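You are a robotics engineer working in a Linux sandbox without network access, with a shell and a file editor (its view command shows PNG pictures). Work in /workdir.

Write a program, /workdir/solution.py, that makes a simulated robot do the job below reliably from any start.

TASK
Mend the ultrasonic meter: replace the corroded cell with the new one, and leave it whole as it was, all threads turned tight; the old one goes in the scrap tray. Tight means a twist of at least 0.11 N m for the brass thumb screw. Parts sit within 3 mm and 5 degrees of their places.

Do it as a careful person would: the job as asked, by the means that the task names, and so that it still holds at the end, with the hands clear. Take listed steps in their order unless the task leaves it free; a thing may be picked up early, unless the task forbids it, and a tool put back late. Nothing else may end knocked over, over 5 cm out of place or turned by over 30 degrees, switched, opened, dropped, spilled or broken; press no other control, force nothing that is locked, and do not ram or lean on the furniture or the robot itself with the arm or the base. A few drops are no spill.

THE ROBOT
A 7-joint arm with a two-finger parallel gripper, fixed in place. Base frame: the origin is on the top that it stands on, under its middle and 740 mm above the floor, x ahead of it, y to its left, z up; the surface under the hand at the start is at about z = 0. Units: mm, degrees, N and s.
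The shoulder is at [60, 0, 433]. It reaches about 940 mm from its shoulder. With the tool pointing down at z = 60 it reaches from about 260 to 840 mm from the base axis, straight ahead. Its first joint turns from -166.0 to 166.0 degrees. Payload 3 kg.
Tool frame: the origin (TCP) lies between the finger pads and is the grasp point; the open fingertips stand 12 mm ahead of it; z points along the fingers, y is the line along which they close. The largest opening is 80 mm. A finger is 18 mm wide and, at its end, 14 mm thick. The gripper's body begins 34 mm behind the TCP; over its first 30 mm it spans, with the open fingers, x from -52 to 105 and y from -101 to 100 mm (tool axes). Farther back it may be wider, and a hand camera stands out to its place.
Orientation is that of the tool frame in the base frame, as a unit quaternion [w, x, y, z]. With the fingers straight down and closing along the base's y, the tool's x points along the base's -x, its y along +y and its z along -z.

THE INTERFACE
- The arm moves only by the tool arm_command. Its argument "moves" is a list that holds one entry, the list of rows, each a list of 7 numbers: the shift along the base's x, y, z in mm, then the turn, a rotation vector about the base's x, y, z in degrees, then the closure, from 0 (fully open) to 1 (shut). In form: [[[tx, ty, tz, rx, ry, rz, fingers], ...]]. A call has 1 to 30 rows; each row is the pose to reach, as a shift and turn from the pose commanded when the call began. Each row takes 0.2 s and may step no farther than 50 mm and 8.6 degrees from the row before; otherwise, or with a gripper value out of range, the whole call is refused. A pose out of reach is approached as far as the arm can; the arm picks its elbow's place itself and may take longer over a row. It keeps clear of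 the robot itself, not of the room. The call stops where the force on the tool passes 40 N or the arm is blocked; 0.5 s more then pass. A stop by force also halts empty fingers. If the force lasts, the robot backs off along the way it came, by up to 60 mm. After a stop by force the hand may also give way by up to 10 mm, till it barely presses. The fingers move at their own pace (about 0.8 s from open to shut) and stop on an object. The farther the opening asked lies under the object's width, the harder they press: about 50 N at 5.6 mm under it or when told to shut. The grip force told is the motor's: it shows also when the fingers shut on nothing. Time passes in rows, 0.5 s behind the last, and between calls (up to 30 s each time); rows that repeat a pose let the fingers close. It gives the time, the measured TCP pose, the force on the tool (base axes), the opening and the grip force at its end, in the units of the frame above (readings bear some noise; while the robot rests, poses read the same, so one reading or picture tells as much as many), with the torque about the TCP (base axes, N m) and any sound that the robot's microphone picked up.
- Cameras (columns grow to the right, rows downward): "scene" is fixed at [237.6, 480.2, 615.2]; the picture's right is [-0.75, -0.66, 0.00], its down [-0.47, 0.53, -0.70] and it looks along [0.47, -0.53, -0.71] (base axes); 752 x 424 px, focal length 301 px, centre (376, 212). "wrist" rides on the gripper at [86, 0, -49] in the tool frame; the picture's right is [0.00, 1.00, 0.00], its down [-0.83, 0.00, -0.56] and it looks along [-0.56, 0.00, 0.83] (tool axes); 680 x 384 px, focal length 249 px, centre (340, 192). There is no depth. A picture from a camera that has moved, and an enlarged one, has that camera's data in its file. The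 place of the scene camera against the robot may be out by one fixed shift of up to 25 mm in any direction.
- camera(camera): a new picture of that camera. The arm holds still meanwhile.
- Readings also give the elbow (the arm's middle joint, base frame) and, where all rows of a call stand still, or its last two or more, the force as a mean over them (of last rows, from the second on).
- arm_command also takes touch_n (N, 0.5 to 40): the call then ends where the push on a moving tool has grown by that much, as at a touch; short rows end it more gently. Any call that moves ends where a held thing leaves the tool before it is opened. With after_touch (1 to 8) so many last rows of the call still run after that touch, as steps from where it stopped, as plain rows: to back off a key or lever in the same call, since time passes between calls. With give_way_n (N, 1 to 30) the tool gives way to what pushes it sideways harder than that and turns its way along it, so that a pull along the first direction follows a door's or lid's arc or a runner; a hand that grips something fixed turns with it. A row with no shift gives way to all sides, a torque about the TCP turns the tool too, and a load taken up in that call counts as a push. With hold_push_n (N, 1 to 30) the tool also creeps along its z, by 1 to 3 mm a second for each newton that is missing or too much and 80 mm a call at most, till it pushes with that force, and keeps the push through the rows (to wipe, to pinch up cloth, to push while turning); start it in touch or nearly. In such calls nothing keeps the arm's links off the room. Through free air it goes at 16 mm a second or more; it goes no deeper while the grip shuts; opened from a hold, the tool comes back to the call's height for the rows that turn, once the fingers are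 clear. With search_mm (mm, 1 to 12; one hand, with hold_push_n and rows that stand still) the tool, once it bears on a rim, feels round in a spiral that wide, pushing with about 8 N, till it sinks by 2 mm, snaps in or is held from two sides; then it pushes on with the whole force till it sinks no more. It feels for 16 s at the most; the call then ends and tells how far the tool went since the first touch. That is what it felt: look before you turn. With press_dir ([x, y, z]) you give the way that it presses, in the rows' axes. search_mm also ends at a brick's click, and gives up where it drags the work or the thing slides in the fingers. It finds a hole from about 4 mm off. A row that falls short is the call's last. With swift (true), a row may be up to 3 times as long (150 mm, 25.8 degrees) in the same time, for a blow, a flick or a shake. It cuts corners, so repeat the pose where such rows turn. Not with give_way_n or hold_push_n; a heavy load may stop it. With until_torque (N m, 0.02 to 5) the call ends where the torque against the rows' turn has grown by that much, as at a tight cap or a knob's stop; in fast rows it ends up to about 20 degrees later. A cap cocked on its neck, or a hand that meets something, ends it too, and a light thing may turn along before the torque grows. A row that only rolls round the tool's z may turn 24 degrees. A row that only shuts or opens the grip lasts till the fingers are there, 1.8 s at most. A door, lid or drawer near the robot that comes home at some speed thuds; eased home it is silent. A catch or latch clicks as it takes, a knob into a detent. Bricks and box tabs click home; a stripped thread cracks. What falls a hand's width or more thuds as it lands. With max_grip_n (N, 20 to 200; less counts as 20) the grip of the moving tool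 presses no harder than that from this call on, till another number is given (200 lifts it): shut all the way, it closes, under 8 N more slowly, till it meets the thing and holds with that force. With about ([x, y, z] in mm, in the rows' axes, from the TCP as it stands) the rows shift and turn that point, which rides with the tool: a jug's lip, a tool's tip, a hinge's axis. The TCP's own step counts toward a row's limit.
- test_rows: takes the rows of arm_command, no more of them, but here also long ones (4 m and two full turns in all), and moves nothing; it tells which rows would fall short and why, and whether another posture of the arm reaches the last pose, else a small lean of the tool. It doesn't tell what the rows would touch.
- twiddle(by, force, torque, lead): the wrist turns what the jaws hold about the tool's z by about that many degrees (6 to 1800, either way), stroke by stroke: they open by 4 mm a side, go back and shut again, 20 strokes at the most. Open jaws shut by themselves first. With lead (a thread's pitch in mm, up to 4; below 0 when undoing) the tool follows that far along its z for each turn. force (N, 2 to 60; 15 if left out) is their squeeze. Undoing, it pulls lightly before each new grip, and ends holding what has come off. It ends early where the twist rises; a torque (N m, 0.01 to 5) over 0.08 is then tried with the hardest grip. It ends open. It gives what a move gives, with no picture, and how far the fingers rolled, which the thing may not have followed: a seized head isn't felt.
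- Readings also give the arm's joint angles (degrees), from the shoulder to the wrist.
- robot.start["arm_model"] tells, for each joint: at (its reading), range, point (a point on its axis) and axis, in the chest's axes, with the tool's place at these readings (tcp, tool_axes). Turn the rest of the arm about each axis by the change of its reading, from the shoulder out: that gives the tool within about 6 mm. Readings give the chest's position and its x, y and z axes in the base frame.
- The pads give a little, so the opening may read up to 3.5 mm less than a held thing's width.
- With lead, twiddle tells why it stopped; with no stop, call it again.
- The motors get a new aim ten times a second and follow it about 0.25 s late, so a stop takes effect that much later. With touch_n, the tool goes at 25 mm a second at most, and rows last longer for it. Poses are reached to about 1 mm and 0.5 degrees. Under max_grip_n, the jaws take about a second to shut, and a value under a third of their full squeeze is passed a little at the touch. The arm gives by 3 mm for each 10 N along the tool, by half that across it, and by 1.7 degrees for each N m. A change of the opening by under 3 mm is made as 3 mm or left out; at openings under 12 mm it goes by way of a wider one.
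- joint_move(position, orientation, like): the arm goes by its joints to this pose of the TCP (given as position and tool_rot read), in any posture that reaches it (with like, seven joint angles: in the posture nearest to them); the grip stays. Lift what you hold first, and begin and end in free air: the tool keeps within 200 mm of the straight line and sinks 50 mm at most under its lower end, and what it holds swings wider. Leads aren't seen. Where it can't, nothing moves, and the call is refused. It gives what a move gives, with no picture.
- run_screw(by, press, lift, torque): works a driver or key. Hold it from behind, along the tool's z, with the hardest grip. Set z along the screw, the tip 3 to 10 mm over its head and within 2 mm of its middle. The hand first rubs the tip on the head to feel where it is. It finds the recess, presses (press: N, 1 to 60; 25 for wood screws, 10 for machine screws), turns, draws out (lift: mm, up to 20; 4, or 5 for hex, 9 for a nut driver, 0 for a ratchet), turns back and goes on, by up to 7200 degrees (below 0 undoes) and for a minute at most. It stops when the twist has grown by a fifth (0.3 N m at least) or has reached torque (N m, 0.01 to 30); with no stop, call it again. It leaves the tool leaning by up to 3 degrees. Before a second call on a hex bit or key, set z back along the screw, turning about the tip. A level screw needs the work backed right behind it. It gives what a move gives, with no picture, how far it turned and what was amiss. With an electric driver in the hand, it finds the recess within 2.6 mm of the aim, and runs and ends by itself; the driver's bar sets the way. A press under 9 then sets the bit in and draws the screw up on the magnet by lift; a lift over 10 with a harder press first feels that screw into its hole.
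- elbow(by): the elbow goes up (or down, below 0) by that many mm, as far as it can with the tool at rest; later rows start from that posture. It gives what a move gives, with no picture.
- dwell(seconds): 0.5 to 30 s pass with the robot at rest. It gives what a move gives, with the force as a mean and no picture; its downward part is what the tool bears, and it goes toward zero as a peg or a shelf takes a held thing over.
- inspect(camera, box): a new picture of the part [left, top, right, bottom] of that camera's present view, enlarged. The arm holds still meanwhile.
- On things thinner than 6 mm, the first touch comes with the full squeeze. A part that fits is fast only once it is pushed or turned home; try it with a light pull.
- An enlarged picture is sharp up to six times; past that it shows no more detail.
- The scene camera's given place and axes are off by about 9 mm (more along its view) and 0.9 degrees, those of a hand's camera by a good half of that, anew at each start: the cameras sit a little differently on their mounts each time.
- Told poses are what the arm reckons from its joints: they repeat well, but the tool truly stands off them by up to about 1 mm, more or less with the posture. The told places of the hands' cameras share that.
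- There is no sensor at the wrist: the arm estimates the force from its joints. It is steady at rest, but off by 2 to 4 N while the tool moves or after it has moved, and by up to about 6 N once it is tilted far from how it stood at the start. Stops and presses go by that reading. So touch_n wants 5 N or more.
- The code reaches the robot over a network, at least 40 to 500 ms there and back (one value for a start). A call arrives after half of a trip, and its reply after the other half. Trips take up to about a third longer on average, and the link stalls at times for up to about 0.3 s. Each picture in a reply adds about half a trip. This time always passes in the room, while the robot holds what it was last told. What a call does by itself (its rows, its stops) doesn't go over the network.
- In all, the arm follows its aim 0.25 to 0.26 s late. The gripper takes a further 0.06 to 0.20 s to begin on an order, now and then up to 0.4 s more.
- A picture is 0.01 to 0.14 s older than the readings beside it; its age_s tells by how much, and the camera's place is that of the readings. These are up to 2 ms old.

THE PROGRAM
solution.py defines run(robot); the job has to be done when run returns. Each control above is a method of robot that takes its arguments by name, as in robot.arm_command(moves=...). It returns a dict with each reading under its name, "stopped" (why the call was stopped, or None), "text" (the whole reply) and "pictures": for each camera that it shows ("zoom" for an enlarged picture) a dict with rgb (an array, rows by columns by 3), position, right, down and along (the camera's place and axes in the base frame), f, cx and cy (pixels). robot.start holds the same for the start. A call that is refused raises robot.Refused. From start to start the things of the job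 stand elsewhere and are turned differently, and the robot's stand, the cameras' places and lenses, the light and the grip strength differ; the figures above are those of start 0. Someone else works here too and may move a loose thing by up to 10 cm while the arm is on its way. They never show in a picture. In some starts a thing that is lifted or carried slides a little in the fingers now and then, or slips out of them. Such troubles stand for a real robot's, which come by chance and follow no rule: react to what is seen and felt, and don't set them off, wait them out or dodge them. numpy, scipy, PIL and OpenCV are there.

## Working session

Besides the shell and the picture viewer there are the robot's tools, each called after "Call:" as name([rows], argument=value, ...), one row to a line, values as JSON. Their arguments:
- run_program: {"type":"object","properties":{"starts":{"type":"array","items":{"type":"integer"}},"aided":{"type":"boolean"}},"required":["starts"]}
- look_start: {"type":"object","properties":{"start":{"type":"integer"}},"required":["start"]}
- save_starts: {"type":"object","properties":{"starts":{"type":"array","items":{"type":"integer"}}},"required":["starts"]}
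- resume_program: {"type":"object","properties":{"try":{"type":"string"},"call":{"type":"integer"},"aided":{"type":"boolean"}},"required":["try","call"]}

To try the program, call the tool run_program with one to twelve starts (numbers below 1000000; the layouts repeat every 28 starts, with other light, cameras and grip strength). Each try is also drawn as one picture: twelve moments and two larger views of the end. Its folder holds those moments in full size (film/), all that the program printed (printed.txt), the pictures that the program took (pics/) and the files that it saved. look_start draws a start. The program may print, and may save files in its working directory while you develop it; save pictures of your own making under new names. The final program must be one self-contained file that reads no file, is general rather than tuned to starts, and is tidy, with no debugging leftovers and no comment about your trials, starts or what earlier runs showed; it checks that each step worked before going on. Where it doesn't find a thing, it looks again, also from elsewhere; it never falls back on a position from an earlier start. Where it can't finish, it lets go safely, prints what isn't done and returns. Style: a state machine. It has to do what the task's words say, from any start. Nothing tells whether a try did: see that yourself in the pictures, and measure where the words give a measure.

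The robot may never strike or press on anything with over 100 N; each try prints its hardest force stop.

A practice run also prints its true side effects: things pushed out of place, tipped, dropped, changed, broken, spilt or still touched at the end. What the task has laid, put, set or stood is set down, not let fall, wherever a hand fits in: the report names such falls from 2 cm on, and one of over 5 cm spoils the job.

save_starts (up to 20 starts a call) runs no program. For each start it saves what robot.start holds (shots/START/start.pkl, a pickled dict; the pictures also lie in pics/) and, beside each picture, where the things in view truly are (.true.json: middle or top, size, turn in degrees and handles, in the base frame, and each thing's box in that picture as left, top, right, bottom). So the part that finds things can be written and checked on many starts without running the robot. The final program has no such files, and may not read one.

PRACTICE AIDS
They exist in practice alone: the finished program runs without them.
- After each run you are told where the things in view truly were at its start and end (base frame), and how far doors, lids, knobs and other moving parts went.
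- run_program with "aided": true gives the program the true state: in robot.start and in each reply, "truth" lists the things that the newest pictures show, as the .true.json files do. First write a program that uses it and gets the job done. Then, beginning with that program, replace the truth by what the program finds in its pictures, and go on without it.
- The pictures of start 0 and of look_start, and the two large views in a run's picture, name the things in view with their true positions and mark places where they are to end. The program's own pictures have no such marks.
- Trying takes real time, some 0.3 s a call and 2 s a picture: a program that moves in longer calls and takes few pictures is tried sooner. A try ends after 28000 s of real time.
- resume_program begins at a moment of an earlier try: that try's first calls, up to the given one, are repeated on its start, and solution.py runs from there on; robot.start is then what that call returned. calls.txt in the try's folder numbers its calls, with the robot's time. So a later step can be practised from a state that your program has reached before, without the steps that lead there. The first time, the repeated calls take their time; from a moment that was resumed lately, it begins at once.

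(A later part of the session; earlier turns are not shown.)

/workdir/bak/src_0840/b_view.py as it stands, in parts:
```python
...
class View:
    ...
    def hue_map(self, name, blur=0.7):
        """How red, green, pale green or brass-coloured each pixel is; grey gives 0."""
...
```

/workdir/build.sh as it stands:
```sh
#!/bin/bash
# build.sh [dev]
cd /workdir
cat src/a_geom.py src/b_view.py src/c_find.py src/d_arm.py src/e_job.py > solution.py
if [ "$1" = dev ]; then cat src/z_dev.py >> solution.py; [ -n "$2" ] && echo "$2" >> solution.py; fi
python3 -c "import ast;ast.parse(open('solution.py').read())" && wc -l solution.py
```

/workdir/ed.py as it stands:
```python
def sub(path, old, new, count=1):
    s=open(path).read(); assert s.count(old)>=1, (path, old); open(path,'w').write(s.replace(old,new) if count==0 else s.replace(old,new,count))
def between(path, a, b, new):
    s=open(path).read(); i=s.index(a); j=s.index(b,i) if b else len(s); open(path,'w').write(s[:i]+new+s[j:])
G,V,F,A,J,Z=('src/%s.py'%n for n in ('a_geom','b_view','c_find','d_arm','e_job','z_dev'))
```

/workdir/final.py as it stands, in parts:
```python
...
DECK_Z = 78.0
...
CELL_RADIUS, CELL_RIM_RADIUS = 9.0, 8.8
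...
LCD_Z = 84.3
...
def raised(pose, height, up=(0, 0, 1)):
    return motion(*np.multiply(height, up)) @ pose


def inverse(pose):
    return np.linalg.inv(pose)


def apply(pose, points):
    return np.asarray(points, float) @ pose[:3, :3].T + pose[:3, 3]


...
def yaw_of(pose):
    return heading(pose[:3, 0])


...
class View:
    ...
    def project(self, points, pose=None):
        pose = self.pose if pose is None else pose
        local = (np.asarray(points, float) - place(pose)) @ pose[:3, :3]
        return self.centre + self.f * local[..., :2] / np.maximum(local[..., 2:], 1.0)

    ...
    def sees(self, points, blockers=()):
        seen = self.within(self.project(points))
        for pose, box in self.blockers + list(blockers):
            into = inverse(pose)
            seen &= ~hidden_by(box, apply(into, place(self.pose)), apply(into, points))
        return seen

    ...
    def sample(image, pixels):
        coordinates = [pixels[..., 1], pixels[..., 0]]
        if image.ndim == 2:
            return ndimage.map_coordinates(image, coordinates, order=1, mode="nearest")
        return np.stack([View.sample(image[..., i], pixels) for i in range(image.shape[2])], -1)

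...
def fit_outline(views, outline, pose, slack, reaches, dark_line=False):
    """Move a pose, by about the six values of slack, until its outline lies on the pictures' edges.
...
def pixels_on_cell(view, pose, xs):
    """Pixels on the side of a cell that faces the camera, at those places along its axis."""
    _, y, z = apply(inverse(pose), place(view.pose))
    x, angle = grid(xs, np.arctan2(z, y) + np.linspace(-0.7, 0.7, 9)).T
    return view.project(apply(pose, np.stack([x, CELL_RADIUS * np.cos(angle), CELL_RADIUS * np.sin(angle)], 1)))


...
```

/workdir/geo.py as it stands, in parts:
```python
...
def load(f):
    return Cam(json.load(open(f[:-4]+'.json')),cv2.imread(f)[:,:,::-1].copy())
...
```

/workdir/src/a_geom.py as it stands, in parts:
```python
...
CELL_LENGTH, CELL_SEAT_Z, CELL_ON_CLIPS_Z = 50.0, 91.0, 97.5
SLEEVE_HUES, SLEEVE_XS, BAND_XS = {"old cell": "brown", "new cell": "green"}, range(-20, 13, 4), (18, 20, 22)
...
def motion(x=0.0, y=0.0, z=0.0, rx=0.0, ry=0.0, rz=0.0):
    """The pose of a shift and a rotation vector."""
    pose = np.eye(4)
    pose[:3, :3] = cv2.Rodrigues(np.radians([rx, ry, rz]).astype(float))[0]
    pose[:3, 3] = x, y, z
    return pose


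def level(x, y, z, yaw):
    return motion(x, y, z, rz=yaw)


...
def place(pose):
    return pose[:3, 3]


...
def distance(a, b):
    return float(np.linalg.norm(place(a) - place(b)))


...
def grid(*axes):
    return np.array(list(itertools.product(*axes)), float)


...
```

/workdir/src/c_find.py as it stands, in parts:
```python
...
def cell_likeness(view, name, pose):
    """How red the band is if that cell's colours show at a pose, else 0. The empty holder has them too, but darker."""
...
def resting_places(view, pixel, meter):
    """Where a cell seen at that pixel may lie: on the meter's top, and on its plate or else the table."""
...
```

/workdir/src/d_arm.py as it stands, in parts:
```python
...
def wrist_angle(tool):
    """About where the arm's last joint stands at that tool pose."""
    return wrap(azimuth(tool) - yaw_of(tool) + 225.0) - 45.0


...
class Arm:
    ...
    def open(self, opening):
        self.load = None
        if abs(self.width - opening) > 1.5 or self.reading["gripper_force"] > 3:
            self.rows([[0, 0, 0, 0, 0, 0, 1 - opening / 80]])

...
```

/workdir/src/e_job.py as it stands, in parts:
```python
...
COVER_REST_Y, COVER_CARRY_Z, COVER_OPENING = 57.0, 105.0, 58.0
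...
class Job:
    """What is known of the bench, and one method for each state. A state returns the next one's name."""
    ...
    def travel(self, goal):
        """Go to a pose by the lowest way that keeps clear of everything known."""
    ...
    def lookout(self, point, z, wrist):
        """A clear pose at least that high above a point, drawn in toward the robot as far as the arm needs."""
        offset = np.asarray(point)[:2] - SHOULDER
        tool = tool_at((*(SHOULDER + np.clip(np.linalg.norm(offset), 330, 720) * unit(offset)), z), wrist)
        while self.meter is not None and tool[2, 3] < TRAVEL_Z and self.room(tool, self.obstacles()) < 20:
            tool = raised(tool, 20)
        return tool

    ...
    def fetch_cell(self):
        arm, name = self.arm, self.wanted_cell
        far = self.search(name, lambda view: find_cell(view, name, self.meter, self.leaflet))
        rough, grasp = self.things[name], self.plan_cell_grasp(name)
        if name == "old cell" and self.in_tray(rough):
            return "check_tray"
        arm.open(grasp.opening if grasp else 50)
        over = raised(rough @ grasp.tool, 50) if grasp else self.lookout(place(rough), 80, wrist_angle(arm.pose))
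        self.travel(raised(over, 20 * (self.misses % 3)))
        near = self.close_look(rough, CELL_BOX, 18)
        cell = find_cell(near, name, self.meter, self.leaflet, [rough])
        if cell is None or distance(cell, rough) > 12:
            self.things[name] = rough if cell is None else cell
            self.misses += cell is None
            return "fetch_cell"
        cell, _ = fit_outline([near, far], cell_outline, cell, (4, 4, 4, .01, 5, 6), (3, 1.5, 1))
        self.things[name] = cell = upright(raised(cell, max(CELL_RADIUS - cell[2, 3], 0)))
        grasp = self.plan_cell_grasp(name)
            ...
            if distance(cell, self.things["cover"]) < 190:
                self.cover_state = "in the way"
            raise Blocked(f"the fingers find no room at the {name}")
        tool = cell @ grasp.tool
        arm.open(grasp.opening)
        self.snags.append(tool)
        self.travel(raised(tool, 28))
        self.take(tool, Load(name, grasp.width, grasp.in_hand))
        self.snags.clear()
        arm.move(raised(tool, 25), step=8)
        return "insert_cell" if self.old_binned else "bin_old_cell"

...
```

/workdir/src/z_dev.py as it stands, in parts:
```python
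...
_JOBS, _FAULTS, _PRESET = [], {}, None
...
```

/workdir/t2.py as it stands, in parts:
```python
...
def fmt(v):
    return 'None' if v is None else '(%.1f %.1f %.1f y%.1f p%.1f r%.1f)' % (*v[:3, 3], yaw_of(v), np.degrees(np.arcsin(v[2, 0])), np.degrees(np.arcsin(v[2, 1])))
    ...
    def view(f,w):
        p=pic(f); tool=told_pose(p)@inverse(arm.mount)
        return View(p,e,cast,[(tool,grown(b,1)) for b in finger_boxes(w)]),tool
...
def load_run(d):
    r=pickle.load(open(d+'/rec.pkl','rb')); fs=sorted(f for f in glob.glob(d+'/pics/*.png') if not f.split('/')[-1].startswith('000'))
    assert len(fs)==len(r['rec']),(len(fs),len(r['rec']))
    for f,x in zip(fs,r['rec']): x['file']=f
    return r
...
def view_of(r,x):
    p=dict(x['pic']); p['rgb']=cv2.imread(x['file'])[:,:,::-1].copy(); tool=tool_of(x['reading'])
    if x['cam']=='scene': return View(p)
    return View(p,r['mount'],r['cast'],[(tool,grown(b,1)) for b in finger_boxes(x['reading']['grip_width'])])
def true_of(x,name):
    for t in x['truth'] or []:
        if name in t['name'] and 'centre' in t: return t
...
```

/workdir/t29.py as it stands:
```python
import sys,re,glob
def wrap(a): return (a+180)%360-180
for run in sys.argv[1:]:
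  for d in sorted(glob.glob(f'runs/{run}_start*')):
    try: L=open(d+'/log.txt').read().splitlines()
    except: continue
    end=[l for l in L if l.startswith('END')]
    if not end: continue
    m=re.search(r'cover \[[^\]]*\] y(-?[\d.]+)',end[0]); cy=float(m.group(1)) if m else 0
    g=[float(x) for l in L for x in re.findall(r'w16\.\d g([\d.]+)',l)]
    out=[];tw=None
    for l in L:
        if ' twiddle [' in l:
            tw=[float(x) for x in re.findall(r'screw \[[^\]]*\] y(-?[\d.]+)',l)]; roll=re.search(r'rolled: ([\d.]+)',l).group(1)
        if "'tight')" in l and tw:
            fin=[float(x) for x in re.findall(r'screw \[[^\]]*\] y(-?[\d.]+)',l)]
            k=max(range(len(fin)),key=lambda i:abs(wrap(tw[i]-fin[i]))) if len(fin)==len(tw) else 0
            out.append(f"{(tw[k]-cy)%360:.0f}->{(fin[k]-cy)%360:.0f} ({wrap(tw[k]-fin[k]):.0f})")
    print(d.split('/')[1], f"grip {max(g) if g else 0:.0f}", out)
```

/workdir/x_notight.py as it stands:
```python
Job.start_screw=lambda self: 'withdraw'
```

View /workdir/pics/t30.png

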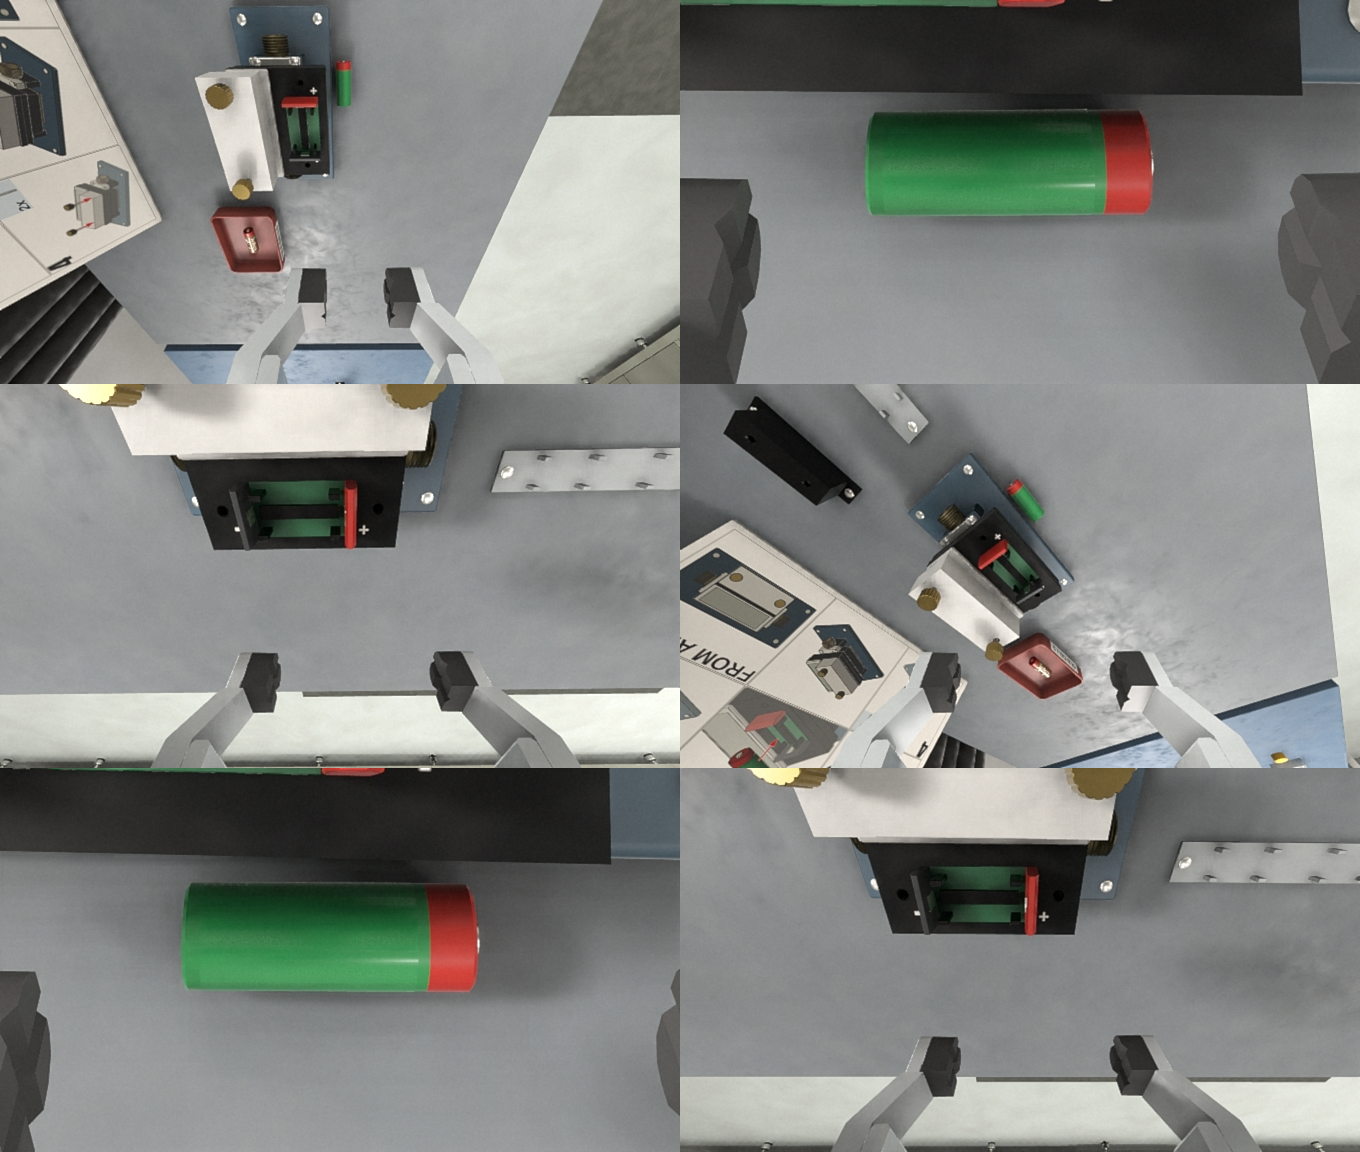

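```bash
cd /workdir && grep -n "BAND_XS\|SLEEVE_XS" src/*.py | head -3; grep -n "def grid" -A4 src/a_geom.py; nproc; cat > t31.py <<'EOF'
from t2 import *
import os, multiprocessing as mp
def stats(v,name,pose):
    band, sleeve = pixels_on_cell(v, pose, BAND_XS), pixels_on_cell(v, pose, SLEEVE_XS)
    red = np.percentile(v.sample(v.hue_map("red"), band), 70)
    tint = np.percentile(v.sample(v.hue_map(SLEEVE_HUES[name]), sleeve), 70)
    b,s=(v.sample(v.colour,p).max(1) for p in (band,sleeve))
    b2,s2=b.reshape(-1,9),s.reshape(-1,9)
    return red,tint,np.percentile(s,20)/np.median(b),np.percentile(s2/np.median(b2,0),20)
def one(d):
    out=[]
    try: r=load_run(d)
    except Exception as e: return out
    if r['meter'] is None: return out
    k=0
    for x in r['rec']:
        if x['state'] not in ('fetch_cell','check_cell','fetch_cover','bin_old_cell') or not x['truth']: continue
        k+=1
        if k>16: break
        v=view_of(r,x); seat=r['meter']@motion(z=CELL_SEAT_Z)
        cells={n:true_of(x,key) for n,key in (('new cell','new cell'),('old cell','corroded'))}
        for name,t in cells.items():
            if t and x['state'] in ('fetch_cell','check_cell'):
                true=level(*t['centre'],t['yaw'])
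                if v.sees(place(true)):
                    pose,share=fit_outline([v],cell_outline,true,(4,4,1,.01,2,8),(3,1.5,1))
                    if share>0.55: out.append(('seat' if distance(true,seat)<5 else 'table',name,x['kind'],x['file'],share,*stats(v,name,pose)))
        occupied=any(t and np.linalg.norm(np.array(t['centre'])-place(seat))<40 for t in cells.values())
        cov=true_of(x,'cover')
        if not occupied and x['state']=='fetch_cell' and v.sees(place(seat)):
            for z,turn in grid((CELL_SEAT_Z,CELL_ON_CLIPS_Z),(0,180)):
                pose,share=fit_outline([v],cell_outline,r['meter']@motion(z=z,rz=turn),(4,4,1,.01,2,8),(3,1.5,1))
                for name in cells:
                    if share>0.55: out.append(('empty',name,x['kind'],x['file'],share,*stats(v,name,pose)))
    return out
if __name__=='__main__':
    runs=[d for d in sorted(glob.glob('runs/*')) if os.path.exists(d+'/rec.pkl') and d.split('/')[1][:3]>='035']
    with mp.Pool(os.cpu_count()) as p: res=sum(p.map(one,runs,1),[])
    pickle.dump(res,open('t31.pkl','wb'))
    for where in ('seat','table','empty'):
        for name in ('new cell','old cell'):
            a=np.array([x[4:] for x in res if x[0]==where and x[1]==name and x[5]>0.1 and x[6]>0.05])
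            if len(a): print(where,name,len(a),'old',np.round(np.percentile(a[:,3],(0,2,10,50,90,98,100)),2),'new',np.round(np.percentile(a[:,4],(0,2,10,50,90,98,100)),2))
EOF
time python3 t31.py
```

```text
src/a_geom.py:33:SLEEVE_HUES, SLEEVE_XS, BAND_XS = {"old cell": "brown", "new cell": "green"}, range(-20, 13, 4), (18, 20, 22)
src/c_find.py:243:    band, sleeve = pixels_on_cell(view, pose, BAND_XS), pixels_on_cell(view, pose, SLEEVE_XS)
186:def grid(*axes):
187-    return np.array(list(itertools.product(*axes)), float)
188-
189-
190-def corners_of(box):
2
seat new cell 95 old [0.51 0.52 0.56 0.63 0.67 0.68 0.69] new [0.62 0.66 0.68 0.73 0.75 0.75 0.76]
table new cell 323 old [0.38 0.49 0.55 0.68 0.78 0.88 0.97] new [0.48 0.58 0.65 0.74 0.81 0.92 1.06]
table old cell 171 old [0.37 0.42 0.53 0.69 0.81 0.93 1.92] new [0.48 0.64 0.69 0.75 0.84 0.97 1.96]
empty new cell 14 old [0.16 0.16 0.17 0.22 0.35 0.36 0.36] new [0.15 0.16 0.18 0.23 0.4  0.42 0.42]
real	0m32.239s
user	0m59.226s
sys	0m2.737s
```

```bash
cd /workdir && python3 - <<'EOF'
from ed import *
between(F,'def cell_likeness(','def resting_places(','''def cell_likeness(view, name, pose):
    """How red the band is if that cell's colours show at a pose, else 0. The empty holder has them too, but darker."""
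    band, sleeve = pixels_on_cell(view, pose, BAND_XS), pixels_on_cell(view, pose, SLEEVE_XS)
    red = np.percentile(view.sample(view.hue_map("red"), band), 70)
    tint = np.percentile(view.sample(view.hue_map(SLEEVE_HUES[name]), sleeve), 70)
    band_light, sleeve_light = (view.sample(view.colour, pixels).max(-1) + 1 for pixels in (band, sleeve))
    dark = np.percentile(sleeve_light / np.median(band_light, 0), 20) < (0.52 if pose[2, 3] > DECK_Z else 0.3)
    return red if red > 0.1 and tint > 0.05 and not dark else 0


''')
between(F,'def pixels_on_cell(','def cell_likeness(','''def pixels_on_cell(view, pose, xs):
    """A row of pixels across the side of a cell that faces the camera, for each of those places along its axis."""
    _, y, z = apply(inverse(pose), place(view.pose))
    x, angle = grid(xs, np.arctan2(z, y) + np.linspace(-0.7, 0.7, 9)).T
    points = np.stack([x, CELL_RADIUS * np.cos(angle), CELL_RADIUS * np.sin(angle)], 1)
    return view.project(apply(pose, points)).reshape(len(xs), -1, 2)


''')
EOF
grep -n "pixels_on_cell\|cell_likeness" src/*.py; sed -n '/^def fit_held_cell/,/^def /p' src/c_find.py
cat > t32.py <<'EOF'
from t2 import *
import os, multiprocessing as mp
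old={}
exec(''.join(open(f'bak/src_1500/{n}.py').read() for n in ('a_geom','b_view','c_find')),old)
def one(d):
    res=[]
    try: r=load_run(d)
    except Exception as e: return res
    if r['meter'] is None: return res
    k_=0
    for x in r['rec']:
        if x['state'] not in ('survey','fetch_cell','check_cell') or not x['truth']: continue
        if x['state']=='survey' and x['kind']=='inspect': continue
        k_+=1
        if k_>14: break
        v=view_of(r,x)
        for name,key in (('new cell','new cell'),('old cell','corroded')):
            t=true_of(x,key); out=[]
            for f in (old['find_cell'],find_cell):
                c=f(v,name,r['meter'],r['leaflet'])
                if c is None: out.append('miss' if t else 'none')
                elif t is None: out.append('FALSE'+fmt(c))
                else:
                    e=place(c)-t['centre']; ea=wrap(yaw_of(c)-t['yaw'])
                    out.append('ok' if np.linalg.norm(e)<4 and abs(ea)<8 else 'off%s %.0f'%(np.round(e),ea))
            res.append((name,x['state'],x['file'],out))
    return res
if __name__=='__main__':
    runs=[d for d in sorted(glob.glob('runs/*')) if os.path.exists(d+'/rec.pkl') and d.split('/')[1][:3] in sys.argv[1].split(',')]
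    with mp.Pool(2) as p: res=sum(p.map(one,runs,1),[])
    tot=Counter((n,s,o[0][:3],o[1][:3]) for n,s,f,o in res)
    for n,s,f,o in res:
        if o[1][:3]!=o[0][:3] and o[1] not in ('ok','none'): print(f,s,n,o)
    for k in sorted(tot): print(k,tot[k])
EOF
time python3 t32.py 038,047,048,063,068,070
```

```text
src/c_find.py:234:def pixels_on_cell(view, pose, xs):
src/c_find.py:242:def cell_likeness(view, name, pose):
src/c_find.py:244:    band, sleeve = pixels_on_cell(view, pose, BAND_XS), pixels_on_cell(view, pose, SLEEVE_XS)
src/c_find.py:285:            likeness = cell_likeness(view, name, pose)
def fit_held_cell(view, guess):
    """The pose of the cell in the fingers, or None."""
    starts = grid((0, -4, 4, -8, 8), (0, -4, 4, -8), (0, -7, 7))
    return fit_near(view, cell_outline, guess, starts, (10, 0.7, 5, .01, 12, 0.7), (2.5, 1, 0.6), 0.65)


def cover_outline(view, pose):
('new cell', 'check_cell', 'ok', 'ok') 51
('new cell', 'fetch_cell', 'mis', 'mis') 120
('new cell', 'fetch_cell', 'mis', 'ok') 2
('new cell', 'fetch_cell', 'off', 'off') 8
('new cell', 'fetch_cell', 'ok', 'ok') 194
('new cell', 'survey', 'mis', 'mis') 68
('new cell', 'survey', 'mis', 'ok') 2
('new cell', 'survey', 'off', 'off') 3
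('new cell', 'survey', 'ok', 'ok') 125
('old cell', 'check_cell', 'mis', 'mis') 10
('old cell', 'check_cell', 'non', 'non') 40
('old cell', 'check_cell', 'ok', 'ok') 1
('old cell', 'fetch_cell', 'mis', 'mis') 133
('old cell', 'fetch_cell', 'mis', 'ok') 2
('old cell', 'fetch_cell', 'non', 'non') 91
('old cell', 'fetch_cell', 'off', 'off') 25
('old cell', 'fetch_cell', 'off', 'ok') 1
('old cell', 'fetch_cell', 'ok', 'ok') 72
('old cell', 'survey', 'non', 'non') 198
real	8m24.049s
user	16m5.562s
sys	0m1.433s
```

```bash
cd /workdir && python3 - <<'EOF'
from ed import *
sub(J,'''        over = raised(rough @ grasp.tool, 50) if grasp else self.lookout(place(rough), 80, wrist_angle(arm.pose))
        self.travel(raised(over, 20 * (self.misses % 3)))
''','''        if grasp and self.misses % 2 == 0:
            over = raised(rough @ grasp.tool, 50)
        else:
            over = self.lookout(place(rough), 80, wrist_angle(arm.pose))
        self.travel(raised(over, 20 * (self.misses % 3)))
''')
sub(J,"        self.snags.clear()\n","        self.snags, self.misses = [], 0\n")
EOF
cat > preset2.py <<'EOF'
# preset2.py RUNDIR : dev line that restores the job state after the old cell is binned (things as at the end of that run)
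import sys,pickle,numpy as np
r=pickle.load(open('runs/%s/rec.pkl'%sys.argv[1],'rb'))
P=dict(meter=r['meter'],leaflet=r['leaflet'],mount=r['mount'],cast=r['cast'],tray=r['things']['scrap tray'],cell=r['things']['new cell'])
print('_PRESET=',{k:np.array(v,float).tolist() for k,v in P.items()})
print('''def _pre(self):
    self.old_pulled=self.old_binned=True; self.cover_state='parked'; self.things['cover']=self.meter@motion(y=COVER_REST_Y,z=LCD_Z); self.things['old cell']=raised(self.things['scrap tray'],13); return 'choose_step'
_run0=_run
def _run(robot):
    Job.locate_meter=(lambda self:(_JOBS.append(self),_pre(self))[1]); _run0(robot)''')
EOF
./build.sh dev "$(python3 preset2.py 070_start1000)"
```

```text
1831 solution.py
```

Call:
resume_program(try="runs/070_start1000", call=161, aided=true)

```text
start 1000: the program ran to its end; ended at 643 s after 133 calls; force stops 0; side effects: none; picture: runs/071_start1000/film.png
truly, at the start (base frame, mm): white battery cover middle [540.0, 242.0, 92.0], turned 180.0 degrees; new cell middle [408.0, 41.0, 9.0], turned -4.0 degrees; brass thumb screw middle [584.0, 242.0, 97.0], turned -180.0 degrees; brass thumb screw middle [496.0, 242.0, 97.0], turned -180.0 degrees; scrap tray top [770.0, 120.0, 4.0], turned 0.0 degrees; leaflet middle [514.0, -116.0, 133.0], turned 177.0 degrees; scrap tray middle [770.0, 120.0, 15.0], turned 180.0 degrees
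truly, at the end (base frame, mm): white battery cover middle [540.0, 242.0, 92.0], turned -180.0 degrees; brass thumb screw middle [584.0, 242.0, 97.0], turned -31.0 degrees; brass thumb screw middle [496.0, 242.0, 97.0], turned -33.0 degrees; corroded cell middle [769.0, 119.0, 13.0], turned -180.0 degrees; scrap tray top [770.0, 120.0, 4.0], turned 0.0 degrees; scrap tray middle [770.0, 120.0, 15.0], turned -180.0 degrees; leaflet middle [514.0, -116.0, 133.0], turned 177.0 degrees
fc ins lay_cell_down fc ins cc fC sC s s t t W | lean -65..74 mast 360
```

```bash
cd /workdir && head -24 runs/071_start1000/log.txt | cut -c1-220; python3 t29.py 071
```

```text
 329.5 == fetch_cell (call 1)
 330.6 find_cell (510.1 283.8 9.6 y-178.7 p0.5 r-0.1)   TRUE new cell [511.0, 284.0, 9.0] y-179.0 t137
 330.6 plan_cell_grasp (510.1 283.8 9.6 y-178.7 p0.5 r-0.1) cost 43.0 op 66 w 50 tool (510.0 290.5 17.1 y-88.3 p41.9 r0.5)   TRUE new cell [511.0, 284.0, 9.0] y-179.0 t137
 344.3 find_cell (510.4 284.2 10.4 y-178.3 p1.0 r-0.0)   TRUE new cell [511.0, 284.0, 9.0] y-179.0 t137
 344.3 plan_cell_grasp (510.3 284.1 9.5 y-178.8 p0.8 r0.0) cost 43.0 op 66 w 50 tool (510.3 290.8 17.0 y-88.1 p42.0 r0.8)   TRUE new cell [511.0, 284.0, 9.0] y-179.0 t137
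 361.4 == insert_cell (call 10)
 361.4 == lay_cell_down (call 10)
 368.9 == fetch_cell (call 14)
 370.3 find_cell (419.2 315.4 10.1 y180.0 p0.6 r0.0)   TRUE new cell [420.0, 316.0, 9.0] y180.0 t57
 370.3 plan_cell_grasp (419.2 315.4 10.1 y180.0 p0.6 r0.0) cost 4.5 op 34 w 18 tool (419.2 315.4 14.6 y180.0 p0.6 r-0.0)   TRUE new cell [420.0, 316.0, 9.0] y180.0 t57
 375.6 find_cell (419.2 315.4 9.1 y179.9 p-0.1 r0.1)   TRUE new cell [420.0, 316.0, 9.0] y180.0 t57
 375.6 plan_cell_grasp (419.2 315.4 9.1 y179.9 p-0.1 r0.0) cost 4.5 op 34 w 18 tool (419.2 315.4 13.6 y179.9 p-0.1 r0.0)   TRUE new cell [420.0, 316.0, 9.0] y180.0 t57
 381.7 == insert_cell (call 23)
 384.9 fit_held_cell (539.1 286.1 124.5 y-179.9 p-0.4 r7.0) guess (539.1 286.5 125.1 y-179.9 p-0.3 r7.0)   TRUE new cell [539.0, 286.0, 125.0] y180.0 t63
 386.5 fit_held_cell (538.8 241.6 125.9 y180.0 p0.1 r7.1) guess (539.2 241.7 125.7 y-180.0 p0.1 r7.1)   TRUE new cell [540.0, 242.0, 126.0] y180.0 t63
 387.6 fit_held_cell (539.4 241.8 111.6 y180.0 p-0.0 r7.1) guess (538.9 241.9 111.8 y180.0 p0.0 r7.1)   TRUE new cell [540.0, 242.0, 112.0] y180.0 t63
 394.4 == check_cell (call 34)
 401.1 find_cell (539.5 241.9 91.5 y179.8 p-1.4 r-0.0)   TRUE new cell [540.0, 242.0, 91.0] y180.0 t65
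 401.1 == fetch_cover (call 40)
 403.4 find_cover (539.9 184.6 84.3 y179.9 p0.1 r0.0)   TRUE ery cover [540.0, 185.0, 98.0] y180.0 t0
 406.7 fit_cover (539.8 184.9 83.8 y179.9 p-0.1 r0.2) guess (539.9 184.6 84.3 y179.9 p0.1 r0.0)   TRUE ery cover [540.0, 185.0, 98.0] y180.0 t0
 414.0 == seat_cover (call 49)
 414.0 fit_cover (539.8 184.8 104.9 y179.8 p-0.1 r0.3) guess (539.7 185.2 105.0 y179.8 p-0.2 r0.3)   TRUE ery cover [540.0, 185.0, 119.0] y180.0 t0
 418.9 fit_cover (539.7 241.7 104.5 y179.9 p0.1 r-0.1) guess (539.5 241.7 104.9 y179.8 p0.1 r-0.2)   TRUE ery cover [540.0, 242.0, 119.0] y180.0 t0
071_start1000 grip 48 ['165->149 (16)', '165->147 (18)']
```

```bash
cd /workdir && cp x_probe_full.py solution.py && tail -1 runs/070_start34/calls.txt; cat x_faults.py; cat drops.sh
```

```text
251 601.2 s arm_command
import random,os; _R=random.Random(os.urandom(8))
_FAULTS={'old cell':[_R.randrange(5,24)],'new cell':[_R.randrange(4,26)]}
for s in runs/$1_start*; do echo "## $s"; grep 'DROP\|find_cover\|== right\|!! [BSU]' $s/log.txt | sed 's/ *[0-9.]* find_cover/ f/; s/TRUE ery cover//' | cut -c1-130 | awk '/DROP/{printf "\n%s",$3; next} {printf " | %s",$0}' | sed 's/  */ /g; s/([^)]*y[^)]* r\([-0-9.]*\))/r\1/g' | cut -c1-330; echo; done
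```

Call:
resume_program(try="runs/070_start34", call=251, aided=true)

```text
start 34: the program ran to its end; ended at 686 s after 22 calls; force stops 0; side effects: none; picture: runs/072_start34/film.png
truly, at the start (base frame, mm): white battery cover middle [105.0, 588.0, 92.0], turned -135.0 degrees; new cell middle [3.0, 472.0, 13.0], turned 16.0 degrees; brass thumb screw middle [136.0, 619.0, 97.0], turned -135.0 degrees; brass thumb screw middle [74.0, 557.0, 97.0], turned -135.0 degrees; scrap tray top [354.0, 664.0, 4.0], turned 45.0 degrees
truly, at the end (base frame, mm): white battery cover middle [105.0, 589.0, 92.0], turned -135.0 degrees; brass thumb screw middle [136.0, 619.0, 97.0], turned 31.0 degrees; brass thumb screw middle [74.0, 557.0, 97.0], turned 14.0 degrees; corroded cell middle [351.0, 666.0, 13.0], turned -135.0 degrees; scrap tray top [354.0, 664.0, 4.0], turned 45.0 degrees; scrap tray middle [354.0, 664.0, 15.0], turned -135.0 degrees; leaflet middle [409.0, 417.0, 133.0], turned -131.0 degrees
[([136.0, 619.0, 97.0], 31.0), ([74.0, 557.0, 97.0], 14.0)]
   0.11 ['fingers rolled: 2.0\nstrokes: 2\nstopped: the twist at the wrist rose to the torque asked for'] [([136.0, 619.0, 97.0], 31.0), ([74.0, 557.0, 97.0], 14.0)]
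   0.13 ['fingers rolled: 2.0\nstrokes: 2\nstopped: the twist at the wrist rose to the torque asked for'] [([136.0, 619.0, 97.0], 31.0), ([74.0, 557.0, 97.0], 14.0)]
   0.15 ['fingers rolled: 2.0\nstrokes: 2\nstopped: the twist at the wrist rose to the torque asked for'] [([136.0, 619.0, 97.0], 31.0), ([74.0, 557.0, 97.0], 14.0)]
   0.11 ['fingers rolled: 2.0\nstrokes: 2\nstopped: the twist at the wrist rose to the torque asked for'] [([136.0, 619.0, 97.0], 31.0), ([74.0, 557.0, 97.0], 14.0)]
   0.13 ['fingers rolled: 1.0\nstrokes: 2\nstopped: the twist at the wrist rose to the torque asked for'] [([136.0, 619.0, 97.0], 31.0), ([74.0, 557.0, 97.0], 14.0)]
   0.15 ['fingers rolled: 2.0\nstrokes: 2\nstopped: the twist at the wrist rose to the torque asked for'] [([136.0, 619.0, 97.0], 31.0), ([74.0, 557.0, 97.0], 14.0)]
```

```bash
cd /workdir && ./build.sh dev "$(cat x_faults.py x_notight.py)"
```

```text
1828 solution.py
```

Call:
run_program(starts=[2000,2001,2002,2003,2004,2005,2006,2007,2008,2009,2010,2011], aided=true)

```text
start 2000: the program ran to its end; ended at 393 s after 204 calls; force stops 0; side effects: none; picture: runs/073_start2000/film.png
truly, at the start (base frame, mm): white battery cover middle [588.0, -104.0, 92.0], turned 135.0 degrees; new cell middle [507.0, 23.0, 11.0], turned 6.0 degrees; brass thumb screw middle [619.0, -136.0, 97.0], turned 135.0 degrees; brass thumb screw middle [557.0, -73.0, 97.0], turned 135.0 degrees; scrap tray top [665.0, -353.0, 4.0], turned -45.0 degrees
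truly, at the end (base frame, mm): white battery cover middle [589.0, -104.0, 92.0], turned 135.0 degrees; brass thumb screw middle [619.0, -136.0, 101.0], turned -31.0 degrees; brass thumb screw middle [557.0, -73.0, 101.0], turned -31.0 degrees; corroded cell middle [666.0, -349.0, 13.0], turned 76.0 degrees; scrap tray top [665.0, -353.0, 4.0], turned -45.0 degrees; scrap tray middle [665.0, -353.0, 15.0], turned 135.0 degrees; leaflet middle [441.0, -408.0, 133.0], turned 128.0 degrees
L S [elbow 37>37] [elbow 75>58] u u fC pC pull bin [drop old cell] !Dropped(old cell) BACK fc bin bin ct fc ins [drop new cell] !Dropped(new cell) BACK fc ins cc fC sC s W | lean -117..91 mast 276

start 2001: the program ran to its end; ended at 406 s after 187 calls; force stops 0; side effects: none; picture: runs/073_start2001/film.png
truly, at the start (base frame, mm): white battery cover middle [458.0, 305.0, 92.0], turned -135.0 degrees; new cell middle [284.0, 197.0, 9.0], turned 94.0 degrees; brass thumb screw middle [489.0, 336.0, 97.0], turned -135.0 degrees; brass thumb screw middle [427.0, 274.0, 97.0], turned -135.0 degrees; scrap tray top [707.0, 382.0, 4.0], turned 45.0 degrees
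truly, at the end (base frame, mm): white battery cover middle [458.0, 306.0, 92.0], turned -135.0 degrees; brass thumb screw middle [489.0, 336.0, 101.0], turned 57.0 degrees; brass thumb screw middle [427.0, 274.0, 101.0], turned 54.0 degrees; corroded cell middle [713.0, 377.0, 13.0], turned -150.0 degrees; scrap tray top [744.0, 397.0, 4.0], turned 36.0 degrees; leaflet middle [581.0, 24.0, 133.0], turned -127.0 degrees; scrap tray middle [744.0, 397.0, 15.0], turned -144.0 degrees
L S [elbow 55>3] u u fC pC pull bin [drop old cell] !Dropped(old cell) BACK fc bin bin ct fc ins [drop new cell] !Dropped(new cell) BACK fc ins cc fC sC s W | lean -86..41 mast 267

start 2002: the program ran to its end; ended at 456 s after 189 calls; force stops 0; side effects: sv cell old was dropped, not set down; picture: runs/073_start2002/film.png
truly, at the start (base frame, mm): white battery cover middle [158.0, 490.0, 92.0], turned -90.0 degrees; new cell middle [64.0, 401.0, 9.0], turned 21.0 degrees; brass thumb screw middle [158.0, 534.0, 97.0], turned -90.0 degrees; brass thumb screw middle [158.0, 446.0, 97.0], turned -90.0 degrees; scrap tray top [280.0, 720.0, 4.0], turned 90.0 degrees
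truly, at the end (base frame, mm): white battery cover middle [158.0, 490.0, 92.0], turned -90.0 degrees; brass thumb screw middle [158.0, 534.0, 101.0], turned 106.0 degrees; brass thumb screw middle [158.0, 446.0, 101.0], turned 107.0 degrees; corroded cell middle [258.0, 687.0, 13.0], turned -89.0 degrees; scrap tray top [280.0, 720.0, 4.0], turned 90.0 degrees; scrap tray middle [280.0, 720.0, 15.0], turned -90.0 degrees; leaflet middle [493.0, 520.0, 133.0], turned -96.0 degrees
L S [elbow 130>47] [elbow 57>14] u u fC pC pull bin [drop old cell] !Dropped(old cell) BACK fc ct fc ins [drop new cell] !Dropped(new cell) BACK fc ins !Dropped(new cell) BACK fc ins cc fC sC s W | lean -54..135 mast 141

start 2003: the program ran to its end; ended at 443 s after 215 calls; force stops 0; side effects: none; picture: runs/073_start2003/film.png
truly, at the start (base frame, mm): white battery cover middle [211.0, 482.0, 92.0], turned -135.0 degrees; new cell middle [44.0, 313.0, 13.0], turned 43.0 degrees; brass thumb screw middle [242.0, 513.0, 97.0], turned -135.0 degrees; brass thumb screw middle [180.0, 451.0, 97.0], turned -135.0 degrees; scrap tray top [460.0, 559.0, 4.0], turned 45.0 degrees; leaflet middle [411.0, 208.0, 133.0], turned -136.0 degrees
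truly, at the end (base frame, mm): white battery cover middle [210.0, 482.0, 92.0], turned -135.0 degrees; brass thumb screw middle [242.0, 513.0, 101.0], turned 60.0 degrees; brass thumb screw middle [180.0, 451.0, 101.0], turned 56.0 degrees; corroded cell middle [460.0, 560.0, 13.0], turned -135.0 degrees; scrap tray top [460.0, 559.0, 4.0], turned 45.0 degrees; scrap tray middle [460.0, 559.0, 15.0], turned -135.0 degrees; leaflet middle [411.0, 208.0, 133.0], turned -136.0 degrees
L S u u fC pC pull bin [drop old cell] !Dropped(old cell) BACK fc !Blocked(the fingers find no room at the old cell) BACK fC pC fc bin ct fc ins [drop new cell] !Dropped(new cell) BACK fc ins cc fC sC s W | lean -123..97 mast 178

start 2004: the program ran to its end; ended at 356 s after 185 calls; force stops 0; side effects: none; picture: runs/073_start2004/film.png
truly, at the start (base frame, mm): white battery cover middle [490.0, 342.0, 92.0], turned 180.0 degrees; new cell middle [360.0, 445.0, 9.0], turned 6.0 degrees; brass thumb screw middle [534.0, 342.0, 97.0], turned -180.0 degrees; brass thumb screw middle [446.0, 342.0, 97.0], turned -180.0 degrees; scrap tray top [720.0, 220.0, 4.0], turned 0.0 degrees
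truly, at the end (base frame, mm): white battery cover middle [490.0, 342.0, 92.0], turned -180.0 degrees; brass thumb screw middle [534.0, 342.0, 101.0], turned 15.0 degrees; brass thumb screw middle [446.0, 342.0, 101.0], turned 17.0 degrees; corroded cell middle [719.0, 220.0, 13.0], turned -179.0 degrees; scrap tray top [720.0, 220.0, 4.0], turned 0.0 degrees; scrap tray middle [720.0, 220.0, 15.0], turned -180.0 degrees; leaflet middle [614.0, -19.0, 133.0], turned -179.0 degrees
L S [elbow 58>16] u u fC pC pull [drop old cell] !Dropped(old cell) BACK fc bin ct fc ins [drop new cell] !Dropped(new cell) BACK fc ins cc fC sC s W | lean -66..78 mast 321

start 2005: the program ran to its end; ended at 314 s after 173 calls; force stops 0; side effects: none; picture: runs/073_start2005/film.png
truly, at the start (base frame, mm): white battery cover middle [320.0, 402.0, 92.0], turned 45.0 degrees; new cell middle [386.0, 543.0, 9.0], turned 104.0 degrees; brass thumb screw middle [288.0, 371.0, 97.0], turned 45.0 degrees; brass thumb screw middle [351.0, 433.0, 97.0], turned 45.0 degrees; scrap tray top [371.0, 316.0, 4.0], turned 54.0 degrees; scrap tray middle [371.0, 316.0, 15.0], turned -126.0 degrees
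truly, at the end (base frame, mm): white battery cover middle [320.0, 402.0, 92.0], turned 45.0 degrees; brass thumb screw middle [288.0, 371.0, 101.0], turned -117.0 degrees; brass thumb screw middle [351.0, 433.0, 101.0], turned -118.0 degrees; corroded cell middle [367.0, 344.0, 13.0], turned 99.0 degrees; scrap tray top [371.0, 316.0, 4.0], turned 54.0 degrees; scrap tray middle [371.0, 316.0, 15.0], turned -126.0 degrees; leaflet middle [121.0, 619.0, 133.0], turned 42.0 degrees
L S [elbow 63>26] u u fC pC pull bin [drop old cell] !Dropped(old cell) BACK fc ct fc ins [drop new cell] !Dropped(new cell) BACK fc ins cc fC sC s W | lean 4..87 mast 257

start 2006: the program ran to its end; ended at 380 s after 187 calls; force stops 0; side effects: none; picture: runs/073_start2006/film.png
truly, at the start (base frame, mm): white battery cover middle [208.0, 440.0, 92.0], turned -90.0 degrees; new cell middle [340.0, 328.0, 9.0], turned -165.0 degrees; brass thumb screw middle [208.0, 484.0, 97.0], turned -90.0 degrees; brass thumb screw middle [208.0, 396.0, 97.0], turned -90.0 degrees; scrap tray top [330.0, 670.0, 4.0], turned 90.0 degrees
truly, at the end (base frame, mm): white battery cover middle [209.0, 440.0, 92.0], turned -90.0 degrees; brass thumb screw middle [208.0, 484.0, 101.0], turned 105.0 degrees; brass thumb screw middle [208.0, 396.0, 101.0], turned 103.0 degrees; corroded cell middle [333.0, 669.0, 13.0], turned -90.0 degrees; scrap tray top [330.0, 670.0, 4.0], turned 90.0 degrees; leaflet middle [495.0, 500.0, 133.0], turned -90.0 degrees; scrap tray middle [330.0, 670.0, 15.0], turned -90.0 degrees
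L S [elbow 32>32] [elbow 66>37] u u fC pC pull bin [drop old cell] !Dropped(old cell) BACK fc bin ct fc ins [drop new cell] !Dropped(new cell) BACK fc ins cc fC sC s W | lean -85..136 mast 188

start 2007: the program ran to its end; ended at 351 s after 192 calls; force stops 0; side effects: none; picture: runs/073_start2007/film.png
truly, at the start (base frame, mm): white battery cover middle [540.0, 342.0, 92.0], turned 180.0 degrees; new cell middle [467.0, 517.0, 9.0], turned -103.0 degrees; brass thumb screw middle [584.0, 342.0, 97.0], turned -180.0 degrees; brass thumb screw middle [496.0, 342.0, 97.0], turned -180.0 degrees; scrap tray top [770.0, 220.0, 4.0], turned 0.0 degrees; leaflet middle [433.0, 50.0, 133.0], turned 166.0 degrees
truly, at the end (base frame, mm): white battery cover middle [539.0, 342.0, 92.0], turned -180.0 degrees; brass thumb screw middle [584.0, 342.0, 101.0], turned 13.0 degrees; brass thumb screw middle [496.0, 342.0, 101.0], turned 13.0 degrees; corroded cell middle [769.0, 220.0, 13.0], turned -179.0 degrees; scrap tray top [770.0, 220.0, 4.0], turned 0.0 degrees; leaflet middle [433.0, 50.0, 133.0], turned 166.0 degrees; scrap tray middle [770.0, 220.0, 15.0], turned -180.0 degrees
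L S [elbow -30>-30] u u fC pC pull bin [drop old cell] !Dropped(old cell) BACK fc bin bin ct fc ins [drop new cell] !Dropped(new cell) BACK fc ins cc fC sC s W | lean -91..30 mast 383

start 2008: the program ran to its end; ended at 408 s after 206 calls; force stops 0; side effects: none; picture: runs/073_start2008/film.png
truly, at the start (base frame, mm): white battery cover middle [540.0, 242.0, 92.0], turned 180.0 degrees; new cell middle [408.0, 41.0, 9.0], turned -4.0 degrees; brass thumb screw middle [584.0, 242.0, 97.0], turned -180.0 degrees; brass thumb screw middle [496.0, 242.0, 97.0], turned -180.0 degrees; scrap tray top [770.0, 120.0, 4.0], turned 0.0 degrees
truly, at the end (base frame, mm): white battery cover middle [540.0, 242.0, 92.0], turned 180.0 degrees; brass thumb screw middle [584.0, 242.0, 101.0], turned 13.0 degrees; brass thumb screw middle [496.0, 242.0, 101.0], turned 13.0 degrees; corroded cell middle [768.0, 120.0, 13.0], turned 0.0 degrees; scrap tray top [770.0, 120.0, 4.0], turned 0.0 degrees; scrap tray middle [770.0, 120.0, 15.0], turned 180.0 degrees; leaflet middle [514.0, -116.0, 133.0], turned 177.0 degrees
L S [elbow 37>37] [elbow 78>58] u u fC pC pull bin [drop old cell] !Dropped(old cell) BACK fc bin bin ct fc ins lay_cell_down [drop new cell] !Dropped(new cell) BACK fc ins lay_cell_down fc ins cc fC sC s W | lean -68..91 mast 334

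start 2009: the program ran to its end; ended at 389 s after 185 calls; force stops 0; side effects: none; picture: runs/073_start2009/film.png
truly, at the start (base frame, mm): white battery cover middle [540.0, 242.0, 92.0], turned 180.0 degrees; new cell middle [437.0, 338.0, 9.0], turned 164.0 degrees; brass thumb screw middle [584.0, 242.0, 97.0], turned -180.0 degrees; brass thumb screw middle [496.0, 242.0, 97.0], turned -180.0 degrees; scrap tray top [770.0, 120.0, 4.0], turned 0.0 degrees; leaflet middle [635.0, -67.0, 133.0], turned -176.0 degrees
truly, at the end (base frame, mm): white battery cover middle [540.0, 242.0, 92.0], turned 180.0 degrees; brass thumb screw middle [584.0, 242.0, 101.0], turned 12.0 degrees; brass thumb screw middle [496.0, 242.0, 101.0], turned 13.0 degrees; corroded cell middle [768.0, 118.0, 13.0], turned -30.0 degrees; scrap tray top [770.0, 120.0, 4.0], turned 0.0 degrees; leaflet middle [635.0, -67.0, 133.0], turned -176.0 degrees; scrap tray middle [770.0, 120.0, 15.0], turned -180.0 degrees
L S [elbow 37>37] [elbow 78>56] u u fC pC pull bin [drop old cell] !Dropped(old cell) BACK fc bin ct fc ins [drop new cell] !Dropped(new cell) BACK fc ins cc fC sC s W | lean -54..91 mast 340

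start 2010: the program ran to its end; ended at 466 s after 240 calls; force stops 0; side effects: none; picture: runs/073_start2010/film.png
truly, at the start (base frame, mm): white battery cover middle [342.0, -540.0, 92.0], turned 90.0 degrees; new cell middle [347.0, -392.0, 13.0], turned -92.0 degrees; brass thumb screw middle [342.0, -584.0, 97.0], turned 90.0 degrees; brass thumb screw middle [342.0, -496.0, 97.0], turned 90.0 degrees; scrap tray top [220.0, -770.0, 4.0], turned -90.0 degrees
truly, at the end (base frame, mm): white battery cover middle [342.0, -539.0, 92.0], turned 90.0 degrees; brass thumb screw middle [342.0, -584.0, 101.0], turned -74.0 degrees; brass thumb screw middle [342.0, -496.0, 101.0], turned -75.0 degrees; corroded cell middle [219.0, -764.0, 13.0], turned 91.0 degrees; scrap tray top [220.0, -770.0, 4.0], turned -90.0 degrees; leaflet middle [18.0, -486.0, 133.0], turned 90.0 degrees; scrap tray middle [220.0, -770.0, 15.0], turned 90.0 degrees
L S [elbow 126>69] [elbow 37>37] [elbow 62>31] [elbow 53>52] [elbow 89>28] u u fC pC pull bin [drop old cell] !Dropped(old cell) BACK fc !Blocked(the fingers find no room at the old cell) BACK fC pC fc !Blocked(the fingers find no room at the old cell) BACK fc !Blocked(the fingers find no room at the old cell) BACK fc bin ct fc ins [drop new cell] !Dropped(new cell) BACK fc ins cc fC sC s W | lean -125..55 mast 392

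start 2011: the program ran to its end; ended at 315 s after 175 calls; force stops 0; side effects: sv cell old was dropped, not set down; picture: runs/073_start2011/film.png
truly, at the start (base frame, mm): white battery cover middle [490.0, 342.0, 92.0], turned 180.0 degrees; new cell middle [290.0, 459.0, 9.0], turned -85.0 degrees; brass thumb screw middle [534.0, 342.0, 97.0], turned -180.0 degrees; brass thumb screw middle [446.0, 342.0, 97.0], turned -180.0 degrees; scrap tray top [556.0, 439.0, 4.0], turned -10.0 degrees; leaflet middle [393.0, 101.0, 133.0], turned -169.0 degrees
truly, at the end (base frame, mm): white battery cover middle [490.0, 341.0, 92.0], turned -180.0 degrees; brass thumb screw middle [534.0, 342.0, 101.0], turned 18.0 degrees; brass thumb screw middle [446.0, 342.0, 101.0], turned 18.0 degrees; corroded cell middle [506.0, 430.0, 13.0], turned 55.0 degrees; scrap tray top [556.0, 439.0, 4.0], turned -10.0 degrees; scrap tray middle [556.0, 439.0, 15.0], turned 170.0 degrees; leaflet middle [393.0, 101.0, 133.0], turned -169.0 degrees
L S u u fC pC pull bin [drop old cell] !Dropped(old cell) BACK fc ct fc ins [drop new cell] !Dropped(new cell) BACK fc ins cc fC sC s W | lean -46..43 mast 348
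```

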